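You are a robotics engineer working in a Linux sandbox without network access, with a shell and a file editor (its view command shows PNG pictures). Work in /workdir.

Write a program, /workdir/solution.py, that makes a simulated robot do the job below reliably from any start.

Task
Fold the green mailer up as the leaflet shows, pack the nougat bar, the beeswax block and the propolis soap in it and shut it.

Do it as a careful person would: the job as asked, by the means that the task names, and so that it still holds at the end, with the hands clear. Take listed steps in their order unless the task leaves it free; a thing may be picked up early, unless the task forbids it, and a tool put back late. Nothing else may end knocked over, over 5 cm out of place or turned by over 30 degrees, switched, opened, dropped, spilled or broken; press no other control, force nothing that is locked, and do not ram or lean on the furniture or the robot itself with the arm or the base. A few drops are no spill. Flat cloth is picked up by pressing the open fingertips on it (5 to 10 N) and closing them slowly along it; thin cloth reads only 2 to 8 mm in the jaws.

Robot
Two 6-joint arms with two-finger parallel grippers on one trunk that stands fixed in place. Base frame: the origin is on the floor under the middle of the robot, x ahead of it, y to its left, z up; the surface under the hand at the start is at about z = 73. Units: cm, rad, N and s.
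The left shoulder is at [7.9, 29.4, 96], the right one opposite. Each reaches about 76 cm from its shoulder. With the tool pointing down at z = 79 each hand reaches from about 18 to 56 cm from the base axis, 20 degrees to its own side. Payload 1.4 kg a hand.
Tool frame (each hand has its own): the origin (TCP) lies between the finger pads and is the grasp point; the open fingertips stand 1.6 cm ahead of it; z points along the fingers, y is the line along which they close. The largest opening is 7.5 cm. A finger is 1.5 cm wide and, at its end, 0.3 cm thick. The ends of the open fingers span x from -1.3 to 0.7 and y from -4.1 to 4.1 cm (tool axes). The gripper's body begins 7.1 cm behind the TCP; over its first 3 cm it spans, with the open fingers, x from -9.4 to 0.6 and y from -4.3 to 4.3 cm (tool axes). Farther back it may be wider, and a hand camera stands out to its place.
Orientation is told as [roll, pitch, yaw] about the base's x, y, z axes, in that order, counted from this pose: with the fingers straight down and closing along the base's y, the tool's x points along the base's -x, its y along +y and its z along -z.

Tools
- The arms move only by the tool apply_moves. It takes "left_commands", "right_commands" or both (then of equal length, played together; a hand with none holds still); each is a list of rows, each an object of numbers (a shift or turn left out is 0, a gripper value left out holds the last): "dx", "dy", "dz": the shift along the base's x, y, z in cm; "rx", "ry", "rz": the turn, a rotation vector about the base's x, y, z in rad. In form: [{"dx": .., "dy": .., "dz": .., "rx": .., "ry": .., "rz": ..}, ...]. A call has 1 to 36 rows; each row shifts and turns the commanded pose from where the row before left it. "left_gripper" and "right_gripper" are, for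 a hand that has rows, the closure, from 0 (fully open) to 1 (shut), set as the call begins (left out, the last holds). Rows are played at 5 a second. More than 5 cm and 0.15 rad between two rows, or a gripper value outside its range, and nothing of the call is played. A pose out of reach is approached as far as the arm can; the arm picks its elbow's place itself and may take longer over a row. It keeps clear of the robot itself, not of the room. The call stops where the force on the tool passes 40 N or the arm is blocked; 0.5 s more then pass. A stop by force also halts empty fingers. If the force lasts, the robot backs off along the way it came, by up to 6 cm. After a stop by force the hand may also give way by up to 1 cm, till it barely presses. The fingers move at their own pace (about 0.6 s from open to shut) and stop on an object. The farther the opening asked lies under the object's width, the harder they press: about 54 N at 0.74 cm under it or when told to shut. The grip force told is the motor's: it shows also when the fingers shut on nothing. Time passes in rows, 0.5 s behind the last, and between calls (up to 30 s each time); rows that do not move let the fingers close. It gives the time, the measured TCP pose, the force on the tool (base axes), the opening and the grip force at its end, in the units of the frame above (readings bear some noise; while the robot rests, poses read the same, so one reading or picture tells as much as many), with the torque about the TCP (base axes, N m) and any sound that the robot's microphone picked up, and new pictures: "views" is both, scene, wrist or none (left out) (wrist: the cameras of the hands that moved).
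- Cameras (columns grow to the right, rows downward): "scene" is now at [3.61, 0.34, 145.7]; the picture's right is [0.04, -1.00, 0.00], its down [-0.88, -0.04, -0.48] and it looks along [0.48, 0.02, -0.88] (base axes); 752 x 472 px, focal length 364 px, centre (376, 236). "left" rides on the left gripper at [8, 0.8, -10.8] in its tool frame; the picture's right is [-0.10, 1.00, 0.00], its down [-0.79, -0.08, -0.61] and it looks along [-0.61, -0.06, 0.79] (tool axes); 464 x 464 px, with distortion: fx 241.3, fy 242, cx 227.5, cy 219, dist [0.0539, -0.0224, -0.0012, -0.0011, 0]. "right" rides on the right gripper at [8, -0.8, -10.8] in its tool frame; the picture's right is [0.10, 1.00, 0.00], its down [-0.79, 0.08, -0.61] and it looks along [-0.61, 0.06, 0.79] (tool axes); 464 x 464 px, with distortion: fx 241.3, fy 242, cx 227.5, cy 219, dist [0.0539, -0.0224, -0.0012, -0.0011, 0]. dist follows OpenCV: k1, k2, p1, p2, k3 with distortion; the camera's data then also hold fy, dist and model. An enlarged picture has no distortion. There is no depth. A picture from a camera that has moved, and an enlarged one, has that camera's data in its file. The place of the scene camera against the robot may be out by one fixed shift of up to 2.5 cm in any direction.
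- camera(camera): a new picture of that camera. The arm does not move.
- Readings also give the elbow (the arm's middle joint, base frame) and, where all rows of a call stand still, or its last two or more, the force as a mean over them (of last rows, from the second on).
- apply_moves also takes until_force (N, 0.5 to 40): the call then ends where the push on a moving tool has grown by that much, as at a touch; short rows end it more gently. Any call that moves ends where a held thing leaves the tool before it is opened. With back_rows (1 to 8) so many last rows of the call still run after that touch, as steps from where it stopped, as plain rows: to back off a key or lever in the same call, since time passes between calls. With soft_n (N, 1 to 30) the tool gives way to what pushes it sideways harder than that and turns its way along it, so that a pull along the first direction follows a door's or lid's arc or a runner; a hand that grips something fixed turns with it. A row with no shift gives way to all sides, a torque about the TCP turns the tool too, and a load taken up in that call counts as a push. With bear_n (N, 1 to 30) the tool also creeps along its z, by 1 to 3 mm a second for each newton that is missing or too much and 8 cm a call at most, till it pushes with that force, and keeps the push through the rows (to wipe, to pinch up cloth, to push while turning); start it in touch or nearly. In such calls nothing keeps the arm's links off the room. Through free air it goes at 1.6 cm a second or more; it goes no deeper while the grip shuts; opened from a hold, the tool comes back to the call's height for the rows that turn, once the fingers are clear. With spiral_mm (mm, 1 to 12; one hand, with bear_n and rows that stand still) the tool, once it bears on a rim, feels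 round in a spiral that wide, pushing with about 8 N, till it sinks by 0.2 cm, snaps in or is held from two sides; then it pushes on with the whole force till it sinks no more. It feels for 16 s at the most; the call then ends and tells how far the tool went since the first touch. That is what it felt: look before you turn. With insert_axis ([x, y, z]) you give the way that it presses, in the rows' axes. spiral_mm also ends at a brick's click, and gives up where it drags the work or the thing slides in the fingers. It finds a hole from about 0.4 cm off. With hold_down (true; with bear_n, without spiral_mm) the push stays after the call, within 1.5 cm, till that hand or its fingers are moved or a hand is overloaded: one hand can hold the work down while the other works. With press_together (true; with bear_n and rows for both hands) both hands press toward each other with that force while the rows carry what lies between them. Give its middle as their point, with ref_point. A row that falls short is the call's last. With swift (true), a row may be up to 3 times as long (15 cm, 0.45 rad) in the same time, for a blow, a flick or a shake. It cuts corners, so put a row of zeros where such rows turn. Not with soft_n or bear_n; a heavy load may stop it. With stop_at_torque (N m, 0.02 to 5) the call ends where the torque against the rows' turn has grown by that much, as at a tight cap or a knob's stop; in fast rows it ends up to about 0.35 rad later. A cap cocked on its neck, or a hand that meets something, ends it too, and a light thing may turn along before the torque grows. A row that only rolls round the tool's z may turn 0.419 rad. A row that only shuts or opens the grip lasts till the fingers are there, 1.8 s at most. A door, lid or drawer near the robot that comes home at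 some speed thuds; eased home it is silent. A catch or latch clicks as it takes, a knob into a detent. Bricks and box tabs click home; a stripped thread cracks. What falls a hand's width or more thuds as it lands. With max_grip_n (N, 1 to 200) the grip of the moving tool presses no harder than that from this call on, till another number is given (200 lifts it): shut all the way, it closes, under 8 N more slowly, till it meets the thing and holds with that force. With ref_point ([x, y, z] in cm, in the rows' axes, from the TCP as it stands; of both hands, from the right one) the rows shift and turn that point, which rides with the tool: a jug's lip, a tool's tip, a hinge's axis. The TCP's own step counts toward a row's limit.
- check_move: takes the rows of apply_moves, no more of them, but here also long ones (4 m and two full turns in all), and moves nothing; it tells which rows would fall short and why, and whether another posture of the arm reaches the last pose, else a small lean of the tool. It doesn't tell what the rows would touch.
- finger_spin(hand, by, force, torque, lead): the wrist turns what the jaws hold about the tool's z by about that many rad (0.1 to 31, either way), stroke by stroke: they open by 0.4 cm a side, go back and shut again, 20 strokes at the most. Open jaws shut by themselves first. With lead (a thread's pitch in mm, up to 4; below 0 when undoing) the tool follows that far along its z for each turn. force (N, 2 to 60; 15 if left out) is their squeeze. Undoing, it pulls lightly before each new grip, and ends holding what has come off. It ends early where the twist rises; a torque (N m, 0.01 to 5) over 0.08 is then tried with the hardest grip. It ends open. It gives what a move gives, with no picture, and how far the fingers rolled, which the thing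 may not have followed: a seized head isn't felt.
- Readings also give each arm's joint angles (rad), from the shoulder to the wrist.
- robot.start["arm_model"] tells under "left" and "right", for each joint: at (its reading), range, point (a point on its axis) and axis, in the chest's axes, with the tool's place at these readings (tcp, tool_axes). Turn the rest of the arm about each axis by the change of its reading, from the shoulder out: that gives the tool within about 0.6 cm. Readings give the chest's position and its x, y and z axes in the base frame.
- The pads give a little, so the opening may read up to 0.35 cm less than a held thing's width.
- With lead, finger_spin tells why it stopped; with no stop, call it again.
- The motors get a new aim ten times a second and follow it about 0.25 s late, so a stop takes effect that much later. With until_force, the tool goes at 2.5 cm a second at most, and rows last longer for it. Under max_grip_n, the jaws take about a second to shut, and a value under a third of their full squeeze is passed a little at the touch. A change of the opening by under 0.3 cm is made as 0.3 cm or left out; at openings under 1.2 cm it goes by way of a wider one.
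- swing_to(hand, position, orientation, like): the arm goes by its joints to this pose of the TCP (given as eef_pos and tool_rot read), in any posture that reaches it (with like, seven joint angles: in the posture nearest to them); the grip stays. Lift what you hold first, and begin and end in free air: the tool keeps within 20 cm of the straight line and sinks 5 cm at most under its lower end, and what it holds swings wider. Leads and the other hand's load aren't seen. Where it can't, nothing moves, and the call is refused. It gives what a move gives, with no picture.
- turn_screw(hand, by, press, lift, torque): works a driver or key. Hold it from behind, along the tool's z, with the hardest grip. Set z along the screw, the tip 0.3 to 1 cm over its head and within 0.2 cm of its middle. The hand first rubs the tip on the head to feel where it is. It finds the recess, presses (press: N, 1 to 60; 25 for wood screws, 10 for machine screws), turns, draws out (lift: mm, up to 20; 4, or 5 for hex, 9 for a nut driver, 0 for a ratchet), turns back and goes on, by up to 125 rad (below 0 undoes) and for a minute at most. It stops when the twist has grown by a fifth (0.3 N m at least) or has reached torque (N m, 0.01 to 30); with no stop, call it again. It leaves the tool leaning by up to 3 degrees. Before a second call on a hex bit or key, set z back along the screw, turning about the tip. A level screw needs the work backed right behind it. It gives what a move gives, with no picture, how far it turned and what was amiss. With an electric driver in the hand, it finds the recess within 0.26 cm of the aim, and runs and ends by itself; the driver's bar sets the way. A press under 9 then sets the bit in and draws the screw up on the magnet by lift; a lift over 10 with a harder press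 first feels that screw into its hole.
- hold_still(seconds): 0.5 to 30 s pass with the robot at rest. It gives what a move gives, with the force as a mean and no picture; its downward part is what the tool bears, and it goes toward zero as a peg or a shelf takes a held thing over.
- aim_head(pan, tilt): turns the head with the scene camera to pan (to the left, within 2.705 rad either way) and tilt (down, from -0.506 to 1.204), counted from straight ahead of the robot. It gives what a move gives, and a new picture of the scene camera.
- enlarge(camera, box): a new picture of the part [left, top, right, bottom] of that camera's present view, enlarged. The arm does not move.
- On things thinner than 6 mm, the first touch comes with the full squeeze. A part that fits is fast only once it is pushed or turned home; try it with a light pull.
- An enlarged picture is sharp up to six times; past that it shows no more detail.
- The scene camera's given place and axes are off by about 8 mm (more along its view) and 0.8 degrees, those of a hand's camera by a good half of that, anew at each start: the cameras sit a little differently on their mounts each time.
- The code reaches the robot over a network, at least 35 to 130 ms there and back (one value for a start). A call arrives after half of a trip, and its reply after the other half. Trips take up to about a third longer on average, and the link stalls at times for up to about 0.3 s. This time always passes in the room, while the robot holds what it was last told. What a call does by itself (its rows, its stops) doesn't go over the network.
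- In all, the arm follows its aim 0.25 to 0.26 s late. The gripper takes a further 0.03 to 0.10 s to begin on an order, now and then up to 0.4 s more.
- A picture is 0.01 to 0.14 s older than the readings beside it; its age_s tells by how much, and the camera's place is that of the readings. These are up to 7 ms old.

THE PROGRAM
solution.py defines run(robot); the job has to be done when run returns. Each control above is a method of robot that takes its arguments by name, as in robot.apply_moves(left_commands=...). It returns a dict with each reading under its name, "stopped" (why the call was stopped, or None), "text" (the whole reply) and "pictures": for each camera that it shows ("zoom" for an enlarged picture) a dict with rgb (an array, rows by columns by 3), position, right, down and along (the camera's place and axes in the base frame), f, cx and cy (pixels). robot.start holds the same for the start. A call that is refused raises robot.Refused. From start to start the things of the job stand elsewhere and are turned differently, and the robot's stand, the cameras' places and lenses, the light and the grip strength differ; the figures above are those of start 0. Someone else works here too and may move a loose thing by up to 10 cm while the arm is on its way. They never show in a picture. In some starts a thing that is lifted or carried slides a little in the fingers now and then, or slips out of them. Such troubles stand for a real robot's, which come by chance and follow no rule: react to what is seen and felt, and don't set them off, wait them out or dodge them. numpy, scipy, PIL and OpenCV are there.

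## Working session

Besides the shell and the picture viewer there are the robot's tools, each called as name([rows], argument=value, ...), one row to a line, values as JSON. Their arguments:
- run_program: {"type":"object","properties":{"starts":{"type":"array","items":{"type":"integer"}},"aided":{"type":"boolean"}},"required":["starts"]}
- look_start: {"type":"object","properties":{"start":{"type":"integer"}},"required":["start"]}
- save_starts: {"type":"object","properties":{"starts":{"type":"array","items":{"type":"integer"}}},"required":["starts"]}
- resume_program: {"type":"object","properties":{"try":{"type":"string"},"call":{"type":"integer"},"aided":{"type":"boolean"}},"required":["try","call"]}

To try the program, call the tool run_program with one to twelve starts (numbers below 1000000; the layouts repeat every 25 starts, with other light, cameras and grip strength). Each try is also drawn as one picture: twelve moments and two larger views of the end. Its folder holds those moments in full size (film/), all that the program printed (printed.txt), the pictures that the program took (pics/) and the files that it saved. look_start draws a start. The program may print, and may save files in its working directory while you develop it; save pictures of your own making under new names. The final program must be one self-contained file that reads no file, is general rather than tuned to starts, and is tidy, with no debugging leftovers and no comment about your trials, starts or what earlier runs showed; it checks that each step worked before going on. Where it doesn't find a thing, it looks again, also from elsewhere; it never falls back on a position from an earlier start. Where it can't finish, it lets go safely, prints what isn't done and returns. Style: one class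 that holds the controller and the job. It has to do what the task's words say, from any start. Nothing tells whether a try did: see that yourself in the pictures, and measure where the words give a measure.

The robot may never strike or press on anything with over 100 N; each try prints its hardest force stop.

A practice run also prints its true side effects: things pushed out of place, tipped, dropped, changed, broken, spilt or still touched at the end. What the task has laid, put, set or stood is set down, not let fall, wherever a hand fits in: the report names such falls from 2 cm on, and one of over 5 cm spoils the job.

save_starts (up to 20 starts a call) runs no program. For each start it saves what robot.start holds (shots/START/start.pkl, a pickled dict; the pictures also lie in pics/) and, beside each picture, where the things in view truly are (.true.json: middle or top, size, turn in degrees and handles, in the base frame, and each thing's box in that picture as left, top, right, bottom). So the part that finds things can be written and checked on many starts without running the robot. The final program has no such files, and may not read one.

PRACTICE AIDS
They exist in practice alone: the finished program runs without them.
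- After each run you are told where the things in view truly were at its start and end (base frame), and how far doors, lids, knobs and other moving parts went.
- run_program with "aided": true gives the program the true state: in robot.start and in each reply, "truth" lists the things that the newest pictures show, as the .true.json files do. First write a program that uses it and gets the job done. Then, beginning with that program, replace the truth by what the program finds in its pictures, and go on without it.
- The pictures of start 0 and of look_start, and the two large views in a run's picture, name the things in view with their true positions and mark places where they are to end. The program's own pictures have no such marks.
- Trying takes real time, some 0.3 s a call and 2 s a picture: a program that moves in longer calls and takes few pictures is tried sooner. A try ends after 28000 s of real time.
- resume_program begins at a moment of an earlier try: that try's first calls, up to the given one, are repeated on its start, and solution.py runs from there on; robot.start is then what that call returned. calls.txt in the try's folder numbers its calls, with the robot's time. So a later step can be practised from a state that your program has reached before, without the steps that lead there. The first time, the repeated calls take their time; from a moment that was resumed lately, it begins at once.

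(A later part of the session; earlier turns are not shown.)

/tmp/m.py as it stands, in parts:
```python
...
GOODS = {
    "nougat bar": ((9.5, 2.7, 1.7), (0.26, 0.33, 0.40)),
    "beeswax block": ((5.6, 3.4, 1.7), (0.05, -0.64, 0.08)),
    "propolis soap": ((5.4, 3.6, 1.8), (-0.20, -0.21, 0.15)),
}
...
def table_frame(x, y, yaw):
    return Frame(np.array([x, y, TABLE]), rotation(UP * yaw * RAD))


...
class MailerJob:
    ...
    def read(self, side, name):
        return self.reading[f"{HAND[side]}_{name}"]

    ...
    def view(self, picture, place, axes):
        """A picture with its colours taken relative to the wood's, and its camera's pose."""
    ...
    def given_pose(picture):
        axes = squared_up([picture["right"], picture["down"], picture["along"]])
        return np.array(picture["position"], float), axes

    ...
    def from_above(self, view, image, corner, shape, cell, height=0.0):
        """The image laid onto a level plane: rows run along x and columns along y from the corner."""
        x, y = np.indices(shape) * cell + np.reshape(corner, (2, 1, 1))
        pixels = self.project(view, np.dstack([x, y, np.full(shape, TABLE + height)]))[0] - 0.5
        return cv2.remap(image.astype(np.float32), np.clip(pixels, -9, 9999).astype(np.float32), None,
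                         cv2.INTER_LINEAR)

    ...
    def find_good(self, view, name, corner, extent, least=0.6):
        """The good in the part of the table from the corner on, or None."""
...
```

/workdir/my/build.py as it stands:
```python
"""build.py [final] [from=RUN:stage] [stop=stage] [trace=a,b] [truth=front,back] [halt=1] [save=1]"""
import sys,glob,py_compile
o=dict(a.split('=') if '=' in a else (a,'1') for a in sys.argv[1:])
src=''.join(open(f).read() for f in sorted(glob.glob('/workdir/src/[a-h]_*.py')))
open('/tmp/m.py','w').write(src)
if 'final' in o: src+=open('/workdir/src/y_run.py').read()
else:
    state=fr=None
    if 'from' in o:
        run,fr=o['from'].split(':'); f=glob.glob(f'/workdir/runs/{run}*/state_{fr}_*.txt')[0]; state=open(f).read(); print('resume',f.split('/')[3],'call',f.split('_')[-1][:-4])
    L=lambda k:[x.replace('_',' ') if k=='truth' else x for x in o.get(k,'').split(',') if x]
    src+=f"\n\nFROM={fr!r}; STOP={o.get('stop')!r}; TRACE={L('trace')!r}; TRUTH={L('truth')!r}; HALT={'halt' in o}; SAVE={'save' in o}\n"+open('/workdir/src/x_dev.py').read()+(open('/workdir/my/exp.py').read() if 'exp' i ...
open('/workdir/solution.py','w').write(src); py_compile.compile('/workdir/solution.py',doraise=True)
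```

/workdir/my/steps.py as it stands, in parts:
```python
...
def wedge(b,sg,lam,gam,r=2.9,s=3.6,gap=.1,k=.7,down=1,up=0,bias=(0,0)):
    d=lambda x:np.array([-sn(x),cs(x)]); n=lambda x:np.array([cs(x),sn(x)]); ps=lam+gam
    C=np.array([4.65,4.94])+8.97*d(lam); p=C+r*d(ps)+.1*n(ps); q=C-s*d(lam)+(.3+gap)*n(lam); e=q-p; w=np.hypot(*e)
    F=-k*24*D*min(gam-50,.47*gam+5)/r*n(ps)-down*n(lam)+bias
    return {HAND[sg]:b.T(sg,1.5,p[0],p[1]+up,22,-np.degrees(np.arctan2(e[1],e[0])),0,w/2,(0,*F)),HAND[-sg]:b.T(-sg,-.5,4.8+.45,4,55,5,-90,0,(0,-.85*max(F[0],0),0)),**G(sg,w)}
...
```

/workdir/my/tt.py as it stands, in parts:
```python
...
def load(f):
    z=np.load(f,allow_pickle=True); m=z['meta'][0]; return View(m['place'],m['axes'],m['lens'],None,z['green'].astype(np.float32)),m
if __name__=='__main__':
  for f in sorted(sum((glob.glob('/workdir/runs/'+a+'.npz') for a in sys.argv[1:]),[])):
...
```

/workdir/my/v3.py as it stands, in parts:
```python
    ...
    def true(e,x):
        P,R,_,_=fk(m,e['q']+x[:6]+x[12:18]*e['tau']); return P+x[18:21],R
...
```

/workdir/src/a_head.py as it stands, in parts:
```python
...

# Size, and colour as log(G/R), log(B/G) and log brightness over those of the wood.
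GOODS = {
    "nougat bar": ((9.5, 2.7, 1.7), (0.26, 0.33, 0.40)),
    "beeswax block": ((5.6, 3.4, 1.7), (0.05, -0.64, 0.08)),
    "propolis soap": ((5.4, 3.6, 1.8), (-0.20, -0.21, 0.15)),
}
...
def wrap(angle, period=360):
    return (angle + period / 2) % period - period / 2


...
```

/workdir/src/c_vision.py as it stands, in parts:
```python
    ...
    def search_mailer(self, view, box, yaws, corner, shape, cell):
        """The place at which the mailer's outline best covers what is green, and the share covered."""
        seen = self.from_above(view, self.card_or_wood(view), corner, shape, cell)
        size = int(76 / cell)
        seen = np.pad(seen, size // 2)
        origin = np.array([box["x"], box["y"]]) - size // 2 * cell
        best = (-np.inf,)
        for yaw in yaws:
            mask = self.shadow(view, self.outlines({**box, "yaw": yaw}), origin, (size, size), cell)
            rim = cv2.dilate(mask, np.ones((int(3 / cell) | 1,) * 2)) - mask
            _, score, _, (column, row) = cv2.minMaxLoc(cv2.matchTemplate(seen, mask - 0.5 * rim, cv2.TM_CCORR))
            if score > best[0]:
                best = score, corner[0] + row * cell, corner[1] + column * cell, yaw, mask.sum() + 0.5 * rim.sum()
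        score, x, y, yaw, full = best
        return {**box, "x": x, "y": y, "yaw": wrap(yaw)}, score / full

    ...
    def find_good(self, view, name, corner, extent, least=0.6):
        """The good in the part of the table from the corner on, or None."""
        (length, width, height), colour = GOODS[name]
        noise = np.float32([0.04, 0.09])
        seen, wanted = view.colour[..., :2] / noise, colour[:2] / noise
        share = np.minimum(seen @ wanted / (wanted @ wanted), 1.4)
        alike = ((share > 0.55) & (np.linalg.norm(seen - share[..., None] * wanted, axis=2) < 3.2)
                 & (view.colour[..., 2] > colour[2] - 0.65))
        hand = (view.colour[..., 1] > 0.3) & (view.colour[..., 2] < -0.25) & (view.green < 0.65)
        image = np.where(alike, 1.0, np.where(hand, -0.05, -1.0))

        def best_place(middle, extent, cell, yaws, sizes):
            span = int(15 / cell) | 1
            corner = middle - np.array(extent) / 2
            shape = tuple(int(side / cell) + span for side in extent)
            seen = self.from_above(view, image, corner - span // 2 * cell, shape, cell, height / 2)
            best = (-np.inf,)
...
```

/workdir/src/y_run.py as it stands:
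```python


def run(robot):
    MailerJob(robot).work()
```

View /workdir/my/m.png

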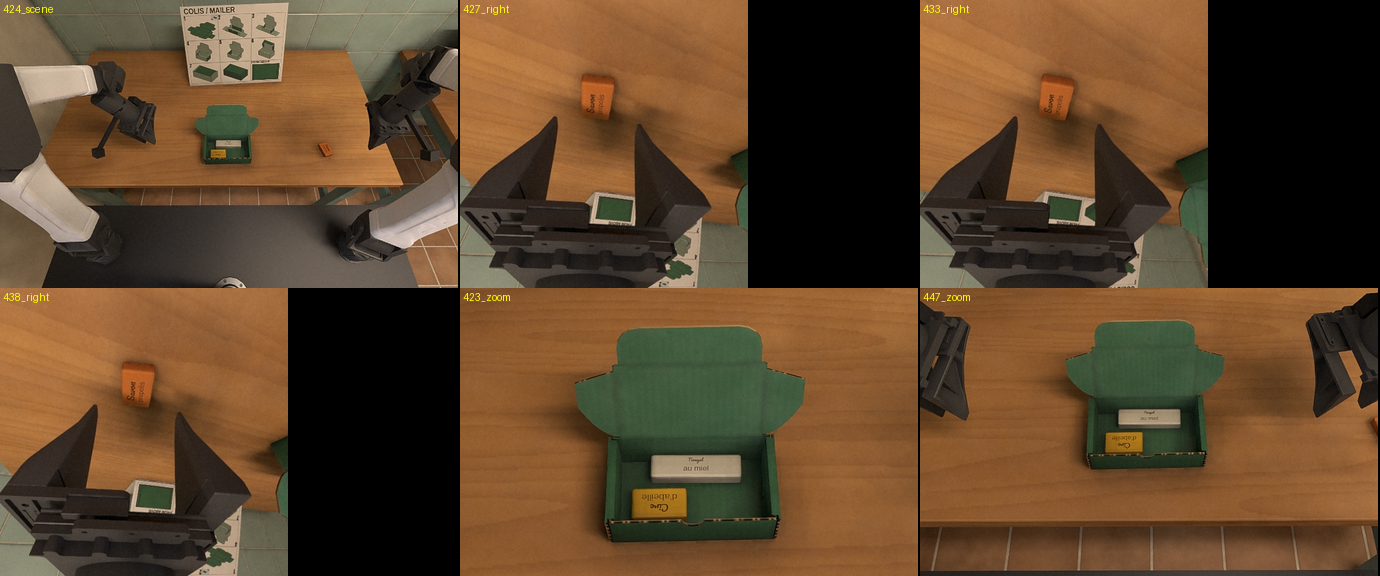

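```bash
cd /workdir; cat runs/091*/pics/427_right.json | tr -d ' \n' | cut -c1-600; echo; cat > my/gv.py <<'EOF'
import sys,json,glob,pickle,numpy as np,cv2
sys.path.insert(0,'/tmp'); from m import *
from PIL import Image
def pic(f):
    d=json.load(open(f.replace('.png','.json'))); d['rgb']=np.array(Image.open(f).convert('RGB')); return d
J=MailerJob.__new__(MailerJob)
if __name__=='__main__':
    out=[]
    for f,(x,y,r) in ((glob.glob('runs/091*/pics/427_right.png')[0],(222,157,55)),(glob.glob('runs/091*/pics/424_scene.png')[0],(533,245,22)),(glob.glob('runs/091*/pics/438_right.png')[0],(222,157,55))):
        p=pic(f); v=J.view(p,None,None); c=v.colour[y-r:y+r,x-r:x+r]
        colour=GOODS['propolis soap'][1]; noise=np.float32([.04,.09]); seen,w=c[...,:2]/noise,colour[:2]/noise
        share=seen@w/(w@w); res=np.linalg.norm(seen-np.minimum(share,1.4)[...,None]*w,axis=2)
        g=lambda a,lo,hi:np.dstack([np.uint8(np.clip((a-lo)/(hi-lo),0,1)*255)]*3)
        out.append(np.hstack([cv2.resize(a,(200,200),interpolation=0) for a in (p['rgb'][y-r:y+r,x-r:x+r],g(c[...,0],-.5,.2),g(c[...,1],-.5,.3),g(c[...,2],-1,.5),g(share,0,2),g(res,0,6.4))]))
        print(np.round(np.percentile(c[r-r//3:r+r//3,r-r//4:r+r//4].reshape(-1,3),[10,50,90],axis=0),2).tolist())
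    Image.fromarray(np.vstack(out)).save('my/m.png')
EOF
python my/gv.py
```

```text
{"position":[27.75,-39.42,88.88],"right":[-0.3053,0.952,-0.0207],"down":[0.5637,0.1982,0.8019],"along":[0.7675,0.2332,-0.5971],"f":241.3,"cx":227.5,"cy":219.0,"fy":242.0,"dist":[0.0539,-0.0224,-0.0012,-0.0011,0],"model":"radial","age_s":0.044}

[[-0.24, -0.31, -0.31], [-0.21, -0.24, -0.01], [-0.18, -0.15, 0.03]]
[[-0.31, -0.58, -0.52], [-0.22, -0.28, -0.08], [-0.19, -0.17, -0.0]]
[[-0.24, -0.31, -0.32], [-0.21, -0.23, -0.01], [-0.18, -0.16, 0.03]]
```

View /workdir/my/m.png

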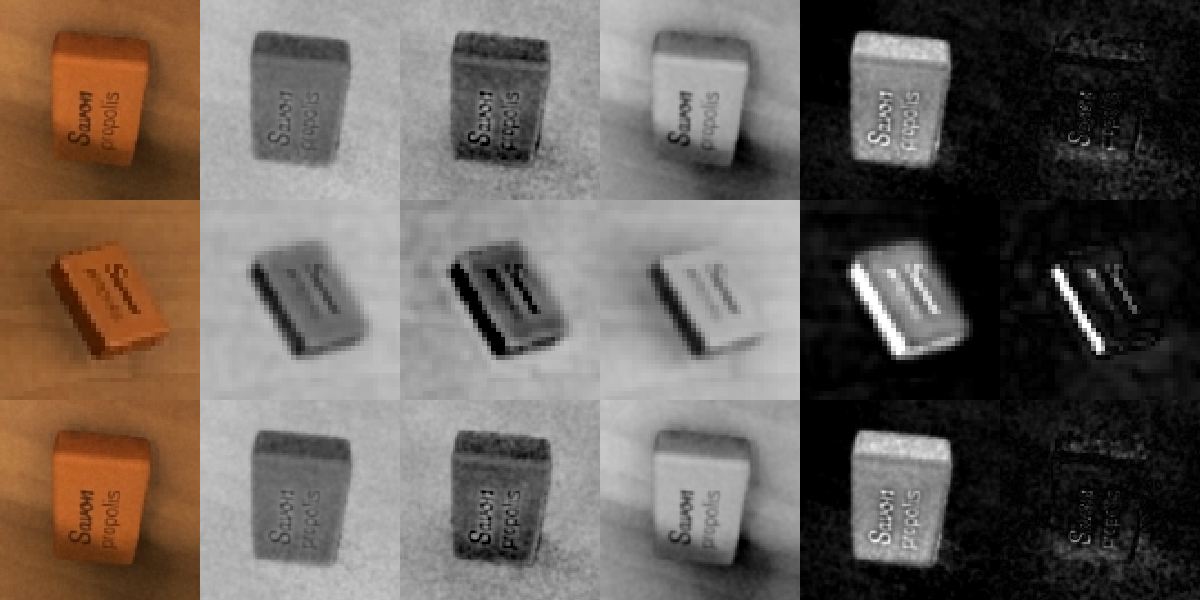

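```bash
cd /workdir; cat > my/gv2.py <<'EOF'
from gv import *
out=[]
for n in ('427_right','433_right','438_right'):
    p=pic(glob.glob(f'runs/091*/pics/{n}.png')[0]); v=J.view(p,*J.given_pose(p)); c=v.colour
    colour=GOODS['propolis soap'][1]; noise=np.float32([.04,.09]); seen,w=c[...,:2]/noise,colour[:2]/noise
    share=np.minimum(seen@w/(w@w),1.4); res=np.linalg.norm(seen-share[...,None]*w,axis=2)
    alike=(share>.55)&(res<3.2)&(c[...,2]>colour[2]-.65)
    top=J.from_above(v,alike,(39.5-21,-36.8-21),(120,120),.35,.9)
    print([J.find_good(v,'propolis soap',(25.5+d,-50.8),(28,28),-9) for d in (0,)])
    out.append(np.vstack([cv2.resize(np.uint8(a*255),(300,300)) for a in (alike,top)]))
Image.fromarray(np.hstack(out)).save('my/m.png')
EOF
PYTHONPATH=my python my/gv2.py
```

```text
Traceback (most recent call last):
  File "/workdir/my/gv2.py", line 1, in <module>
    from gv import *
  File "/workdir/my/gv.py", line 1, in <module>
    import sys,json,glob,pickle,numpy as np,cv2
ModuleNotFoundError: No module named 'cv2'
```

View /workdir/my/m.png

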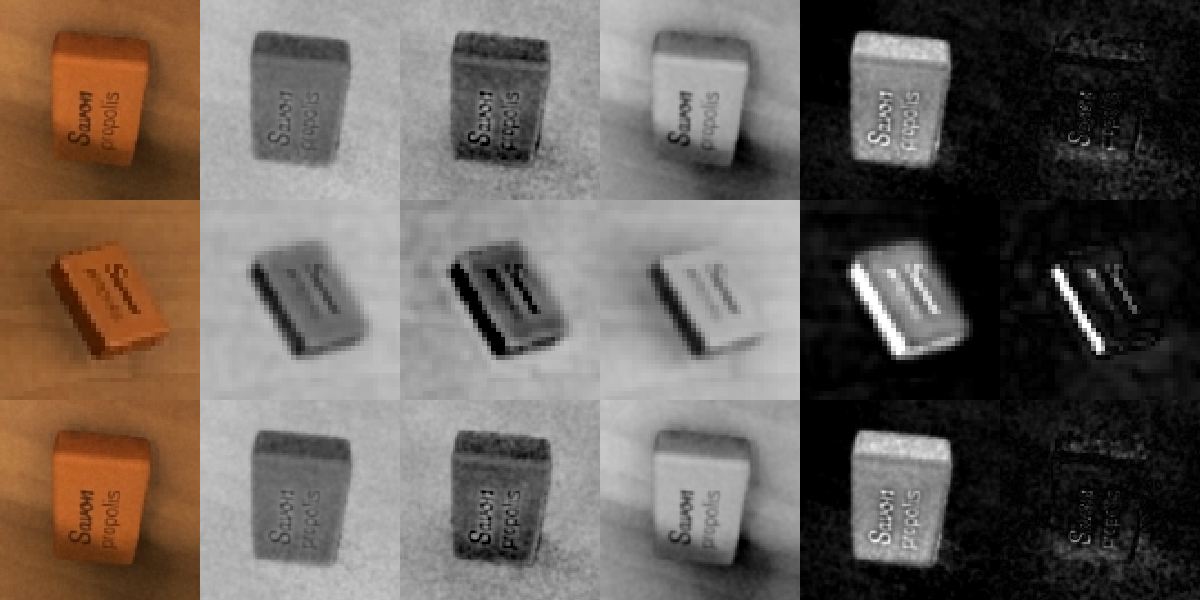

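```bash
cd /workdir; python my/gv2.py
```

```text
[Good(x=np.float64(39.690000000000005), y=np.float64(-36.529999999999994), yaw=np.float64(12.0), size=(5.4, 3.6, 1.8))]
[Good(x=np.float64(39.620000000000005), y=np.float64(-36.529999999999994), yaw=np.float64(13.0), size=(5.4, 3.6, 1.8))]
[Good(x=np.float64(39.790000000000006), y=np.float64(-36.449999999999996), yaw=np.float64(12.0), size=(5.4, 3.6, 1.8))]
```

View /workdir/my/m.png

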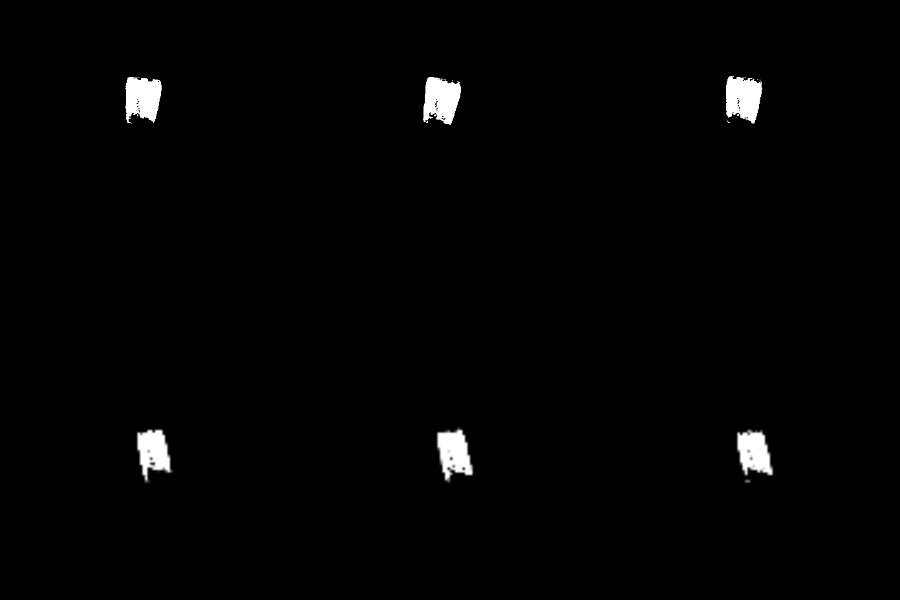

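```bash
cd /workdir; python - <<'EOF'
import re
p='src/a_head.py'; s=open(p).read()
s=s.replace('''# Size, and colour as log(G/R), log(B/G) and log brightness over those of the wood.''','''# Size, colour as log(G/R) and log(B/G), and least log brightness, all over those of the wood.''')
s=s.replace('(0.26, 0.33, 0.40)','(0.26, 0.33), -0.25').replace('(0.05, -0.64, 0.08)','(0.05, -0.64), -1.1').replace('(-0.20, -0.21, 0.15)','(-0.20, -0.21), -1.1')
open(p,'w').write(s)
p='src/c_vision.py'; s=open(p).read()
old=s[s.index("        (length, width, height), colour = GOODS[name]"):s.index("        hand = (view.colour[..., 1] > 0.3)")]
new='''        (length, width, height), colour, darkest = GOODS[name]
        noise = np.float32([0.04, 0.09])
        seen, wanted = view.colour[..., :2] / noise, colour / noise
        share = seen @ wanted / (wanted @ wanted)
        stray = np.linalg.norm(seen - share[..., None] * wanted, axis=2)
        alike = (share > 0.55) & (stray < 3.2 * np.maximum(share, 1)) & (view.green < 0.7) & (view.colour[..., 2] > darkest)
'''
s=s.replace(old,new)
s=s.replace('''                    if score > best[0]:
                        best = score, score / max(mask.sum(), 1)''','''                    if score > best[0] * (1 if size is sizes[0] else 1.12):
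                        best = score, score / max(mask.sum(), 1)''')
open(p,'w').write(s)
EOF
grep -n "GOODS\[" src/*.py; python my/build.py >/dev/null; ls shots | wc -l; ls shots/3 shots/3/pics; cat > my/gv3.py <<'EOF'
from gv import *
from multiprocessing import Pool
def one(d):
    st=pickle.load(open(d+'/start.pkl','rb')); o=[]
    for cam in ('scene','left','right'):
        p=st['pictures'][cam]; v=J.view(p,*J.given_pose(p)); tf=glob.glob(f'{d}/pics/*{cam}.true.json')
        T=json.load(open(tf[0])); T=T if isinstance(T,list) else T.get('things',T.get('truth')); T={t['name']:t for t in T}
        for n in GOODS:
            g=J.find_good(v,n,(14,-58),(58,116)); t=T.get(n)
            if g is None:
                if t and cam=='scene': o.append(f'{n[:3]} miss')
            elif not t or np.hypot(g.x-t['centre'][0],g.y-t['centre'][1])>3.5 or abs(wrap(g.yaw-t['yaw'],180))>9 or g.size[1]<2: o.append(f"{cam} {n[:3]} {np.round(g[:3]).tolist()} {g.size[1]} {t and (t['centre'],t['yaw'])}")
    return d[6:],o
if __name__=='__main__':
    for d,o in Pool(4).map(one,sorted(glob.glob('shots/*'))):
        if o: print(d,o)
EOF
python my/gv3.py 2>&1 | cut -c1-220 | head -40
```

```text
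src/c_vision.py:302:        (length, width, height), colour, darkest = GOODS[name]
25
shots/3:
pics
start.pkl

shots/3/pics:
000_left.json
000_left.png
000_left.true.json
000_right.json
000_right.png
000_right.true.json
000_scene.json
000_scene.png
000_scene.true.json
0 ['nou miss', 'bee miss']
1 ['pro miss', 'right bee [34.0, 31.0, 78.0] 3.4 ([33.3, 27.2, 73.8], 79.0)']
10 ['bee miss']
11 ['nou miss']
12 ['pro miss', 'right nou [48.0, 26.0, 156.0] 2.7 ([45.1, 19.5, 73.8], -27.0)']
13 ['scene nou [29.0, 49.0, 52.0] 2.7 ([28.1, 44.3, 73.8], 53.0)', 'pro miss']
15 ['bee miss']
16 ['bee miss', 'right bee [46.0, 34.0, 87.0] 3.4 ([42.0, 33.6, 73.8], 91.0)']
17 ['bee miss', 'left bee [49.0, 4.0, 44.0] 3.4 ([48.0, 7.8, 73.8], 46.0)']
18 ['nou miss', 'right bee [47.0, 21.0, 25.0] 3.4 ([50.0, 23.9, 73.8], -156.0)']
19 ['bee miss', 'right bee [57.0, 28.0, 82.0] 3.4 ([53.4, 25.9, 73.8], -96.0)']
20 ['bee miss']
21 ['bee miss']
22 ['bee miss', 'right bee [56.0, 30.0, 103.0] 3.4 ([52.1, 24.9, 73.8], -74.0)']
23 ['nou miss']
3 ['pro miss', 'left pro [60.0, -22.0, 119.0] 3.6 ([57.5, -19.3, 73.9], 123.0)', 'right bee [50.0, 19.0, 47.0] 3.4 ([46.9, 19.9, 73.8], -128.0)']
4 ['pro miss', 'right bee [28.0, 15.0, 103.0] 3.4 ([31.6, 18.8, 73.8], -82.0)']
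5 ['pro miss']
6 ['nou miss', 'bee miss']
7 ['nou miss', 'pro miss']
9 ['bee miss', 'right nou [49.0, 35.0, -6.0] 2.7 ([48.0, 30.2, 73.8], -8.0)']
```

```bash
cd /workdir; python my/build.py from=090:pack_goods halt stop=shut_lid
```

```text
resume 090_start40 call 336
```

resume_program(try="090_start40", call=336, aided=true)

```text
start 40: the program ran to its end; ended at 558 s after 81 calls; force stops 0; side effects: none; picture: runs/092_start40/film.png
truly, at the start (base frame, cm): green mailer middle [45.6, -4.2, 73.1], turned -12.0 degrees; nougat bar middle [41.9, 25.3, 73.8], turned 0.0 degrees; green mailer inside top [45.6, -3.8, 73.3], turned -12.0 degrees; beeswax block middle [56.5, 21.8, 73.8], turned 171.0 degrees; propolis soap middle [33.4, -20.3, 73.9], turned -162.0 degrees; green mailer left front ear middle [34.4, -8.9, 73.1], turned to -0.0 degrees (shut 90.0, open 0.0); green mailer left inner wall middle [29.7, -0.9, 73.1], turned to 0.0 degrees (shut 90.0, open 0.0); green mailer left wall top middle [32.3, -1.5, 73.1], turned to -0.0 degrees (shut 90.0, open 0.0); green mailer left outer wall middle [35.0, -2.0, 73.1], turned to -0.0 degrees (shut 90.0, open 0.0); green mailer left back ear middle [37.2, 4.6, 73.1], turned to 0.0 degrees (shut 90.0, open 0.0); green mailer front wall middle [44.1, -11.0, 73.1], turned to 0.0 degrees (shut 90.0, open 0.0); green mailer back wall middle [47.0, 2.8, 73.1], turned to -0.0 degrees (shut 90.0, open 0.0); green mailer left lid wing middle [39.7, 11.4, 73.1], turned to 0.0 degrees (shut 90.0, open 0.0); green mailer right front ear middle [53.9, -12.9, 73.1], turned to -0.0 degrees (shut 90.0, open 0.0); green mailer lid middle [48.4, 9.5, 73.1], turned to -0.0 degrees (shut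 90.0, open 0.0); green mailer right outer wall middle [56.1, -6.3, 73.1], turned to -0.0 degrees (shut 90.0, open 0.0)
truly, at the end (base frame, cm): green mailer middle [38.7, 1.2, 73.1], turned -91.0 degrees; nougat bar middle [41.8, 0.7, 74.1], turned -91.0 degrees; green mailer inside top [39.1, 1.2, 73.3], turned -91.0 degrees; beeswax block middle [37.4, 4.8, 74.1], turned 90.0 degrees; propolis soap middle [37.6, -2.1, 74.2], turned -91.0 degrees; green mailer left lid wing middle [42.7, 9.0, 82.7], turned to 66.9 degrees (shut 90.0, open 0.0); green mailer right lid wing middle [42.5, -6.7, 82.7], turned to 67.5 degrees (shut 90.0, open 0.0); green mailer left wall top middle [38.8, 9.2, 78.0], turned to 87.4 degrees (shut 90.0, open 0.0); green mailer right wall top middle [38.6, -6.9, 78.0], turned to 80.8 degrees (shut 90.0, open 0.0); green mailer left outer wall middle [38.8, 9.5, 75.6], turned to 89.4 degrees (shut 90.0, open 0.0); green mailer right outer wall middle [38.6, -7.2, 75.6], turned to 89.5 degrees (shut 90.0, open 0.0); green mailer right front ear middle [35.9, -6.8, 75.4], turned to 89.4 degrees (shut 90.0, open 0.0); green mailer left inner wall middle [38.8, 8.8, 75.7], turned to 91.8 degrees (shut 90.0, open 0.0); green mailer right inner wall middle [38.6, -6.5, 75.7], turned to 98.2 degrees (shut 90.0, open 0.0); green mailer tuck flap middle [43.6, 1.1, 88.3], turned to 50.5 degrees (shut 90.0, open 0.0); green mailer lid middle [44.1, 1.1, 82.4], turned to -11.1 degrees (shut 90.0, open 0.0)
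truly, parts that move: green mailer left front ear turns from 90 (shut) to 0 (open) degrees: -0 at the start, -0 to 89.3 on the way, 89.3 at the end; green mailer left inner wall turns from 90 (shut) to 0 (open) degrees: 0 at the start, 0 to 91.8 on the way, 91.8 at the end; green mailer left wall top turns from 90 (shut) to 0 (open) degrees: -0 at the start, -0 to 87.4 on the way, 87.4 at the end; green mailer left outer wall turns from 90 (shut) to 0 (open) degrees: -0 at the start, -0 to 89.4 on the way, 89.4 at the end; green mailer left back ear turns from 90 (shut) to 0 (open) degrees: 0 at the start, 0 to 89.3 on the way, 89.3 at the end; green mailer front wall turns from 90 (shut) to 0 (open) degrees: 0 at the start, 0 to 89.4 on the way, 89.4 at the end; green mailer back wall turns from 90 (shut) to 0 (open) degrees: -0 at the start, -0 to 90.7 on the way, 90.7 at the end; green mailer left lid wing turns from 90 (shut) to 0 (open) degrees: 0 at the start, -1.5 to 138.2 on the way, 66.9 at the end
```

```bash
cd /workdir; cut -c1-200 runs/092*/log.txt | head -40
```

```text
== pack_goods call 336 t 0
 G337 locate_good:812 nou [40.4,37.1,165.0]  d[1.2,-0.3,0.0] 
 G340 approach:864 nou [39.9,36.9,164.0]  d[0.7,-0.5,-1.0] 
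 L355 pack:1356 [39.4,0.3,-91.5] 0.98 d[0.7,-0.6,-0.5] Rt(90/81) Ri(90/98)
 G356 in_box:1315 nou [42.7,-0.2,89.0]  d[0.9,-0.6,0.0] 
 G357 locate_good:812 bee None  [39.2,49.3,73.8] 
 G359 locate_good:815 bee [40.5,49.1,163.0]  d[1.3,-0.2,-2.0] 
 G362 approach:864 bee [40.3,48.7,165.0]  d[1.1,-0.6,0.0] 
 L373 pack:1356 [39.4,0.3,-91.5] 0.94 d[0.7,-0.6,-0.5] Rt(90/81) Ri(90/98)
 G374 in_box:1315 bee [38.3,4.0,90.0] EDGE d[0.7,-0.5,1.0] 
 G375 locate_good:812 pro [39.9,-37.0,15.0]  d[0.4,-0.8,-1.0] 
 G378 approach:864 pro [39.8,-36.8,15.0]  d[0.2,-0.6,-1.0] 
 L389 pack:1356 [39.4,0.3,-91.5] 0.88 d[0.7,-0.6,-0.5] Rt(90/81) Ri(90/98)
 G390 in_box:1315 pro [39.0,-2.9,88.0]  d[1.3,-0.5,-1.0] 
== crease_lid call 390 t 503.4
  STOP 391 crease_lid:1397 None ['row 10 (row 10: joint 4 at its end (1 is at the shoulder); short by 1.2 cm and 0.105 rad)']
  STOP 392 crease_lid:1397 None ['row 3 (row 3: joint 4 at its end (1 is at the shoulder); short by 1.2 cm and 0.105 rad)']
  limit crease_lid:1397 left 3 0.1
 L416 crease_lid:1422 [39.4,0.6,-91.3] 0.84 d[0.7,-0.6,-0.3] L=-11/-11 T=50/50 Lw=67/67 Rt(90/81) Ri(90/98) Rw=68/68
== shut_lid call 416 t 557.0
END 416 557.0 2
L=-11 T=50 Lo=89 Lt=87 Li=92 Lw=67 Rfe=89 Ro=90 Rt=81 Ri=98 Rw=68
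```

```bash
cd /workdir; python my/build.py from=092:shut_lid halt trace=lower_lid,tuck_flap,press_lid truth=lid,flap,left_wing,right_wing
```

```text
resume 092_start40 call 416
```

resume_program(try="092_start40", call=416, aided=true)

```text
start 40: the program ran to its end; ended at 606 s after 54 calls; force stops 0; side effects: none; picture: runs/093_start40/film.png
truly, at the start (base frame, cm): green mailer middle [45.6, -4.2, 73.1], turned -12.0 degrees; nougat bar middle [41.9, 25.3, 73.8], turned 0.0 degrees; green mailer inside top [45.6, -3.8, 73.3], turned -12.0 degrees; beeswax block middle [56.5, 21.8, 73.8], turned 171.0 degrees; propolis soap middle [33.4, -20.3, 73.9], turned -162.0 degrees; green mailer left front ear middle [34.4, -8.9, 73.1], turned to -0.0 degrees (shut 90.0, open 0.0); green mailer left inner wall middle [29.7, -0.9, 73.1], turned to 0.0 degrees (shut 90.0, open 0.0); green mailer left wall top middle [32.3, -1.5, 73.1], turned to -0.0 degrees (shut 90.0, open 0.0); green mailer left outer wall middle [35.0, -2.0, 73.1], turned to -0.0 degrees (shut 90.0, open 0.0); green mailer left back ear middle [37.2, 4.6, 73.1], turned to 0.0 degrees (shut 90.0, open 0.0); green mailer front wall middle [44.1, -11.0, 73.1], turned to 0.0 degrees (shut 90.0, open 0.0); green mailer back wall middle [47.0, 2.8, 73.1], turned to -0.0 degrees (shut 90.0, open 0.0); green mailer left lid wing middle [39.7, 11.4, 73.1], turned to 0.0 degrees (shut 90.0, open 0.0); green mailer right front ear middle [53.9, -12.9, 73.1], turned to -0.0 degrees (shut 90.0, open 0.0); green mailer lid middle [48.4, 9.5, 73.1], turned to -0.0 degrees (shut 90.0, open 0.0); green mailer right outer wall middle [56.1, -6.3, 73.1], turned to -0.0 degrees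 (shut 90.0, open 0.0)
truly, at the end (base frame, cm): green mailer middle [39.4, 2.1, 73.1], turned -93.0 degrees; nougat bar middle [42.3, 1.6, 74.1], turned -93.0 degrees; green mailer inside top [39.8, 2.1, 73.3], turned -93.0 degrees; beeswax block middle [38.0, 6.0, 74.1], turned 87.0 degrees; propolis soap middle [37.9, -1.0, 74.2], turned -93.0 degrees; green mailer left lid wing middle [40.8, 9.8, 81.2], turned to 71.2 degrees (shut 90.0, open 0.0); green mailer left wall top middle [39.8, 10.2, 78.0], turned to 89.9 degrees (shut 90.0, open 0.0); green mailer left front ear middle [37.1, 10.3, 75.4], turned to 89.3 degrees (shut 90.0, open 0.0); green mailer left outer wall middle [39.8, 10.5, 75.6], turned to 89.4 degrees (shut 90.0, open 0.0); green mailer left inner wall middle [39.7, 9.8, 75.6], turned to 89.2 degrees (shut 90.0, open 0.0); green mailer right lid wing middle [40.0, -5.4, 81.1], turned to 79.8 degrees (shut 90.0, open 0.0); green mailer right wall top middle [39.0, -5.9, 78.0], turned to 80.8 degrees (shut 90.0, open 0.0); green mailer right outer wall middle [39.0, -6.2, 75.6], turned to 89.5 degrees (shut 90.0, open 0.0); green mailer right front ear middle [36.3, -5.7, 75.4], turned to 89.4 degrees (shut 90.0, open 0.0); green mailer right inner wall middle [39.0, -5.5, 75.7], turned to 98.2 degrees (shut 90.0, open 0.0); green mailer right back ear middle [41.7, -6.0, 75.4], turned to 89.4 degrees (shut 90.0, open 0.0)
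truly, parts that move: green mailer left front ear turns from 90 (shut) to 0 (open) degrees: -0 at the start, -0 to 89.3 on the way, 89.3 at the end; green mailer left inner wall turns from 90 (shut) to 0 (open) degrees: 0 at the start, 0 to 91.8 on the way, 89.2 at the end; green mailer left wall top turns from 90 (shut) to 0 (open) degrees: -0 at the start, -0 to 89.9 on the way, 89.9 at the end; green mailer left outer wall turns from 90 (shut) to 0 (open) degrees: -0 at the start, -0 to 89.4 on the way, 89.4 at the end; green mailer left back ear turns from 90 (shut) to 0 (open) degrees: 0 at the start, 0 to 89.4 on the way, 89.4 at the end; green mailer front wall turns from 90 (shut) to 0 (open) degrees: 0 at the start, 0 to 89.5 on the way, 89.3 at the end; green mailer back wall turns from 90 (shut) to 0 (open) degrees: -0 at the start, -0 to 91.6 on the way, 90.7 at the end; green mailer left lid wing turns from 90 (shut) to 0 (open) degrees: 0 at the start, -1.5 to 138.2 on the way, 71.2 at the end
```

```bash
cd /workdir; cut -c1-200 runs/093*/log.txt | head -50
```

```text
== shut_lid call 416 t 0
  418 lower_lid:1445 r[8.6,5.3,14.9] e[-0.1,0.1,-0.0] F[1,4,-1] w5.6 l[8.7,5.1,14.8] e[0.0,-0.0,-0.1] F[0,0,0] w5.6 L=-11 T=50 Lw=67 Rw=68
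  420 lower_lid:1446 r[5.1,4.8,14.1] e[0.2,0.1,-0.3] F[2,7,0] w5.6 l[5.1,4.6,14.2] e[0.3,-0.1,-0.2] F[2,4,0] w5.6 L=-11 T=50 Lw=94 Rw=91
  422 lower_lid:1447 r[5.0,1.8,13.2] e[0.2,0.3,-0.3] F[2,4,0] w5.6 l[5.0,1.6,13.3] e[0.2,0.0,-0.2] F[2,4,1] w5.6 L=6 T=53 Lw=102 Rw=95
  424 lower_lid:1448 r[4.8,-0.9,11.2] e[-0.0,0.3,-0.0] F[0,5,-2] w5.6 l[4.9,-1.2,11.2] e[0.1,-0.0,-0.0] F[1,4,0] w5.6 L=25 T=63 Lw=104 Rw=103
  426 lower_lid:1449 r[5.1,-3.2,8.0] e[-0.3,0.1,0.3] F[0,3,0] w5.6 l[5.2,-3.4,7.9] e[-0.1,-0.0,0.2] F[1,0,2] w5.6 L=46 T=72 Lw=93 Rw=94
  428 lower_lid:1450 r[11.9,-2.0,13.9] e[-0.1,0.0,-0.1] F[1,-3,0] w5.6 L=45 T=72 Lw=92 Rw=87
 L429 lower_lid:1452 [39.3,0.5,-91.2] 0.96 d[0.7,-0.8,-0.2] T(62/72) Rt(90/81) Rw(95/87)
  431 tuck_flap:1468 r[1.4,-1.9,12.8] e[-0.1,-0.1,-0.1] F[3,-4,-2] w6.3 L=45 T=72 Lw=92 Rw=87
  433 tuck_flap:1470 r[1.5,-1.7,9.3] e[-0.0,0.1,0.0] F[-1,2,2] w6.3 L=48 T=73 Lw=92 Rw=87
  435 tuck_flap:1471 l[12.9,6.7,8.1] e[-0.1,-0.3,0.1] F[-1,-4,0] w5.6 L=48 T=73 Lw=87 Rw=87
  437 tuck_flap:1472 l[-0.6,6.4,4.1] e[-0.1,-0.1,0.1] F[1,-6,3] w0.0 L=48 T=73 Lw=87 Rw=87
  439 tuck_flap:1473 r[1.5,-1.8,9.3] e[-0.0,0.0,-0.0] F[0,0,2] w6.3 l[-0.6,5.3,4.0] e[-0.1,0.1,-0.0] F[-1,7,-3] w0.0 L=48 T=73 Lw=87 Rw=87
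  441 tuck_flap:1478 r[1.6,-1.9,8.2] e[0.1,0.1,-0.1] F[-1,0,2] w5.2 l[-0.7,5.3,4.0] e[-0.2,-0.0,0.0] F[0,-3,2] w0.0 L=52 T=87 Lw=87 Rw=87
  443 tuck_flap:1478 r[1.6,-1.6,7.8] e[0.1,0.2,-0.1] F[-2,-1,3] w4.4 l[-0.6,5.2,3.9] e[-0.1,-0.1,-0.1] F[1,2,2] w0.0 L=55 T=104 Lw=87 Rw=87
  445 tuck_flap:1478 r[1.6,-1.3,7.5] e[0.1,0.3,-0.0] F[-2,-1,2] w3.7 l[-0.6,5.2,4.0] e[-0.1,-0.1,-0.0] F[0,2,1] w0.0 L=56 T=118 Lw=87 Rw=87
  447 tuck_flap:1478 r[1.5,-0.7,7.3] e[-0.1,1.1,0.4] F[-1,-2,5] w2.7 l[-0.6,5.0,3.9] e[-0.1,-0.2,-0.1] F[0,4,-1] w0.0 L=54 T=145 Lw=87 Rw=87
  449 tuck_flap:1478 r[1.3,-1.1,6.7] e[-0.2,1.0,0.4] F[-1,0,6] w3.6 l[-0.5,5.1,3.9] e[-0.0,-0.2,-0.1] F[-2,4,-1] w0.0 L=56 T=133 Lw=87 Rw=87
  451 tuck_flap:1478 r[1.2,-1.5,6.1] e[-0.3,0.7,0.3] F[0,1,6] w3.6 l[-0.5,5.1,3.9] e[-0.1,-0.1,-0.1] F[0,0,0] w0.0 L=63 T=132 Lw=88 Rw=88
  453 tuck_flap:1481 r[1.2,-1.8,6.0] e[-0.3,0.8,0.3] F[1,-1,6] w4.5 l[-0.6,5.1,3.9] e[-0.1,-0.1,-0.1] F[0,0,1] w0.0 L=63 T=120 Lw=88 Rw=88
  455 tuck_flap:1482 r[1.3,-3.1,8.2] e[-0.2,0.2,-0.1] F[-1,1,-1] w6.0 l[-0.6,6.4,4.0] e[-0.1,-0.1,0.0] F[0,-4,2] w0.0 L=35 T=74 Lw=84 Rw=85
  457 tuck_flap:1484 r[1.9,-3.5,11.8] e[-0.1,0.1,-0.1] F[0,-1,-2] w6.0 l[14.0,6.8,7.8] e[-0.0,-0.2,-0.2] F[0,-4,2] w0.0 L=32 T=72 Lw=83 Rw=84
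  459 tuck_flap:1485 r[14.8,-1.8,14.0] e[-0.2,0.2,0.0] F[0,-3,-1] w6.0 l[19.9,1.9,11.9] e[-0.1,-0.1,-0.1] F[-1,-3,0] w0.0 T=72 Lw=79 Rw=81
 L460 tuck_flap:1486 [37.5,0.8,-94.8] 0.72 d[0.8,-0.4,-0.8] T=81/72 Lw(95/79) Rt(90/81) Ri(90/98) Rw(95/81)
  462 press_lid:1490 r[0.0,-2.9,8.0] e[-0.0,0.1,0.0] F[5,-4,3] w0.0 L=33 T=109 Lw=80 Rw=84
  464 press_lid:1491 r[-0.2,-3.1,4.7] e[-0.2,0.1,0.1] F[0,-2,3] w0.0 L=33 T=118 Lw=80 Rw=84
  466 press_lid:1492 r[14.9,-1.9,11.8] e[-0.1,0.1,-0.2] F[0,0,0] w0.0 Lw=71 Rw=80
  468 press_lid:1493 r[25.6,1.7,12.0] e[-0.2,0.0,0.0] F[0,-3,0] w0.0 l[24.0,-2.5,11.9] e[-0.1,-0.0,-0.1] F[1,3,0] w0.0 Lw=71 Rw=80
 L469 press_lid:1494 [40.1,1.5,-93.2] 0.73 d[0.7,-0.6,-0.2] Lw(95/71) Rt(90/81) Ri(90/98) Rw(95/80)
END 469 605.7 2
Lfe=89 Lbe=89 Lo=89 Lt=90 Li=89 Lw=71 Rfe=89 Ro=90 Rt=81 Ri=98 Rw=80
```

```bash
cd /workdir; python - <<'EOF'
import sys; sys.path.insert(0,'/tmp'); from m import *
J=MailerJob.__new__(MailerJob); J.frame=table_frame(39,0,-90)
for a in ((51,68,1),(54,85,.2),(55,102,0),(56,113,-.2),(61,114,-.5),(66,112,-.6),(70,110,-.6),(72,92,-.6)): print(a,round(J.wedge(*a)[1][1],2))
EOF
grep -n "^44[4-9]" runs/093*/calls.txt | cut -c1-200; sed -n 1,5p runs/093*/calls.txt | cut -c1-200; grep -n "def tuck2" -A32 my/steps.py | cut -c1-220; grep -n "def wedge" -A16 my/steps.py | cut -c1-220; ls runs/079*; tail -22 runs/079*/printed.txt | cut -c1-200
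```

```text
(51, 68, 1) 6.2
(54, 85, 0.2) 5.2
(55, 102, 0) 4.42
(56, 113, -0.2) 3.8
(61, 114, -0.5) 3.54
(66, 112, -0.6) 3.56
(70, 110, -0.6) 3.65
(72, 92, -0.6) 4.44
444:444 584.1 s apply_moves
445:445 584.2 s camera
446:446 586.1 s apply_moves
447:447 586.1 s camera
448:448 587.5 s apply_moves
449:449 587.6 s camera
1 3.0 s apply_moves
2 4.3 s aim_head
3 4.4 s camera
4 4.7 s enlarge
5 4.9 s enlarge
184:def tuck2(b,sg=1):
185-    h,o=HAND[sg],HAND[-sg]
186-    def st(t): b.cam('scene'); b.st(t,sg,b.r[h+'_width']/2); P_('   w',b.r[h+'_width'],b.r[h+'_grasp_force'])
187-    a=wedge(b,sg,51,66,gap=1,up=3.5,k=0); g={k:v for k,v in a.items() if 'grip' in k}
188-    b.go(**{h:[b.T(sg,10,-3,14,28,-10,-10),a[h]]},**g); b.go(**{h:wedge(b,sg,51,68,gap=1)[h]},v=1); st('on')
189-    b.go(**{o:[pad(b,-sg,58,1.7,8,1),pad(b,-sg,58,1.7,14,2),b.T(-sg,13,7,8,55,0,-90)]}); b.mv(-sg,[(9,7.5,5,55,5,-90),(-.5,6.5,4,55,5,-90)],**G(-sg,0)); b.go(**wedge(b,sg,51,68,gap=1),v=1); st('back')
190-    bias=np.zeros(2)
191-    for p,g,dn in (((54,85),.2,1),((55,102),0,1),((56,113),-.2,1),((61,114),-.5,2),((66,112),-.6,3),((70,110),-.6,3)):
192-        b.go(**wedge(b,sg,*p,gap=g,down=dn,bias=bias),n=4); st(p); bias=bias-2*(b.M.T@(b.pose(h)[0]-b.cmd[h][0]))[1:]
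193-    b.zoom(0,0,5,14)
194-    b.go(**wedge(b,sg,72,92,gap=-.6,k=0,down=3),n=4); st('ease')
195-    b.go(**{h:b.T(sg,1.5,-6,7,22,-25,0,3),o:b.T(-sg,-.5,6.5,4,55,5,-90)},v=1,**G(sg,6)); st('off')
196-    b.go(**{h:[b.T(sg,2,-6.5,11,22,-18,0,3)],o:b.T(-sg,14,7,8,55,0,-90)}); st('rel'); b.mv(sg,[(15,-2,14,45,-10,-30)]); b.zoom(0,0,5,14)
179:def wedge(b,sg,lam,gam,r=2.9,s=3.6,gap=.1,k=.7,down=1,up=0,bias=(0,0)):
180-    d=lambda x:np.array([-sn(x),cs(x)]); n=lambda x:np.array([cs(x),sn(x)]); ps=lam+gam
181-    C=np.array([4.65,4.94])+8.97*d(lam); p=C+r*d(ps)+.1*n(ps); q=C-s*d(lam)+(.3+gap)*n(lam); e=q-p; w=np.hypot(*e)
182-    F=-k*24*D*min(gam-50,.47*gam+5)/r*n(ps)-down*n(lam)+bias
183-    return {HAND[sg]:b.T(sg,1.5,p[0],p[1]+up,22,-np.degrees(np.arctan2(e[1],e[0])),0,w/2,(0,*F)),HAND[-sg]:b.T(-sg,-.5,4.8+.45,4,55,5,-90,0,(0,-.85*max(F[0],0),0)),**G(sg,w)}
184-def tuck2(b,sg=1):
185-    h,o=HAND[sg],HAND[-sg]
186-    def st(t): b.cam('scene'); b.st(t,sg,b.r[h+'_width']/2); P_('   w',b.r[h+'_width'],b.r[h+'_grasp_force'])
187-    a=wedge(b,sg,51,66,gap=1,up=3.5,k=0); g={k:v for k,v in a.items() if 'grip' in k}
188-    b.go(**{h:[b.T(sg,10,-3,14,28,-10,-10),a[h]]},**g); b.go(**{h:wedge(b,sg,51,68,gap=1)[h]},v=1); st('on')
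189-    b.go(**{o:[pad(b,-sg,58,1.7,8,1),pad(b,-sg,58,1.7,14,2),b.T(-sg,13,7,8,55,0,-90)]}); b.mv(-sg,[(9,7.5,5,55,5,-90),(-.5,6.5,4,55,5,-90)],**G(-sg,0)); b.go(**wedge(b,sg,51,68,gap=1),v=1); st('back')
190-    bias=np.zeros(2)
191-    for p,g,dn in (((54,85),.2,1),((55,102),0,1),((56,113),-.2,1),((61,114),-.5,2),((66,112),-.6,3),((70,110),-.6,3)):
192-        b.go(**wedge(b,sg,*p,gap=g,down=dn,bias=bias),n=4); st(p); bias=bias-2*(b.M.T@(b.pose(h)[0]-b.cmd[h][0]))[1:]
193-    b.zoom(0,0,5,14)
194-    b.go(**wedge(b,sg,72,92,gap=-.6,k=0,down=3),n=4); st('ease')
195-    b.go(**{h:b.T(sg,1.5,-6,7,22,-25,0,3),o:b.T(-sg,-.5,6.5,4,55,5,-90)},v=1,**G(sg,6)); st('off')
calls.txt
film
film.png
log.txt
pics
printed.txt
solution.py
```

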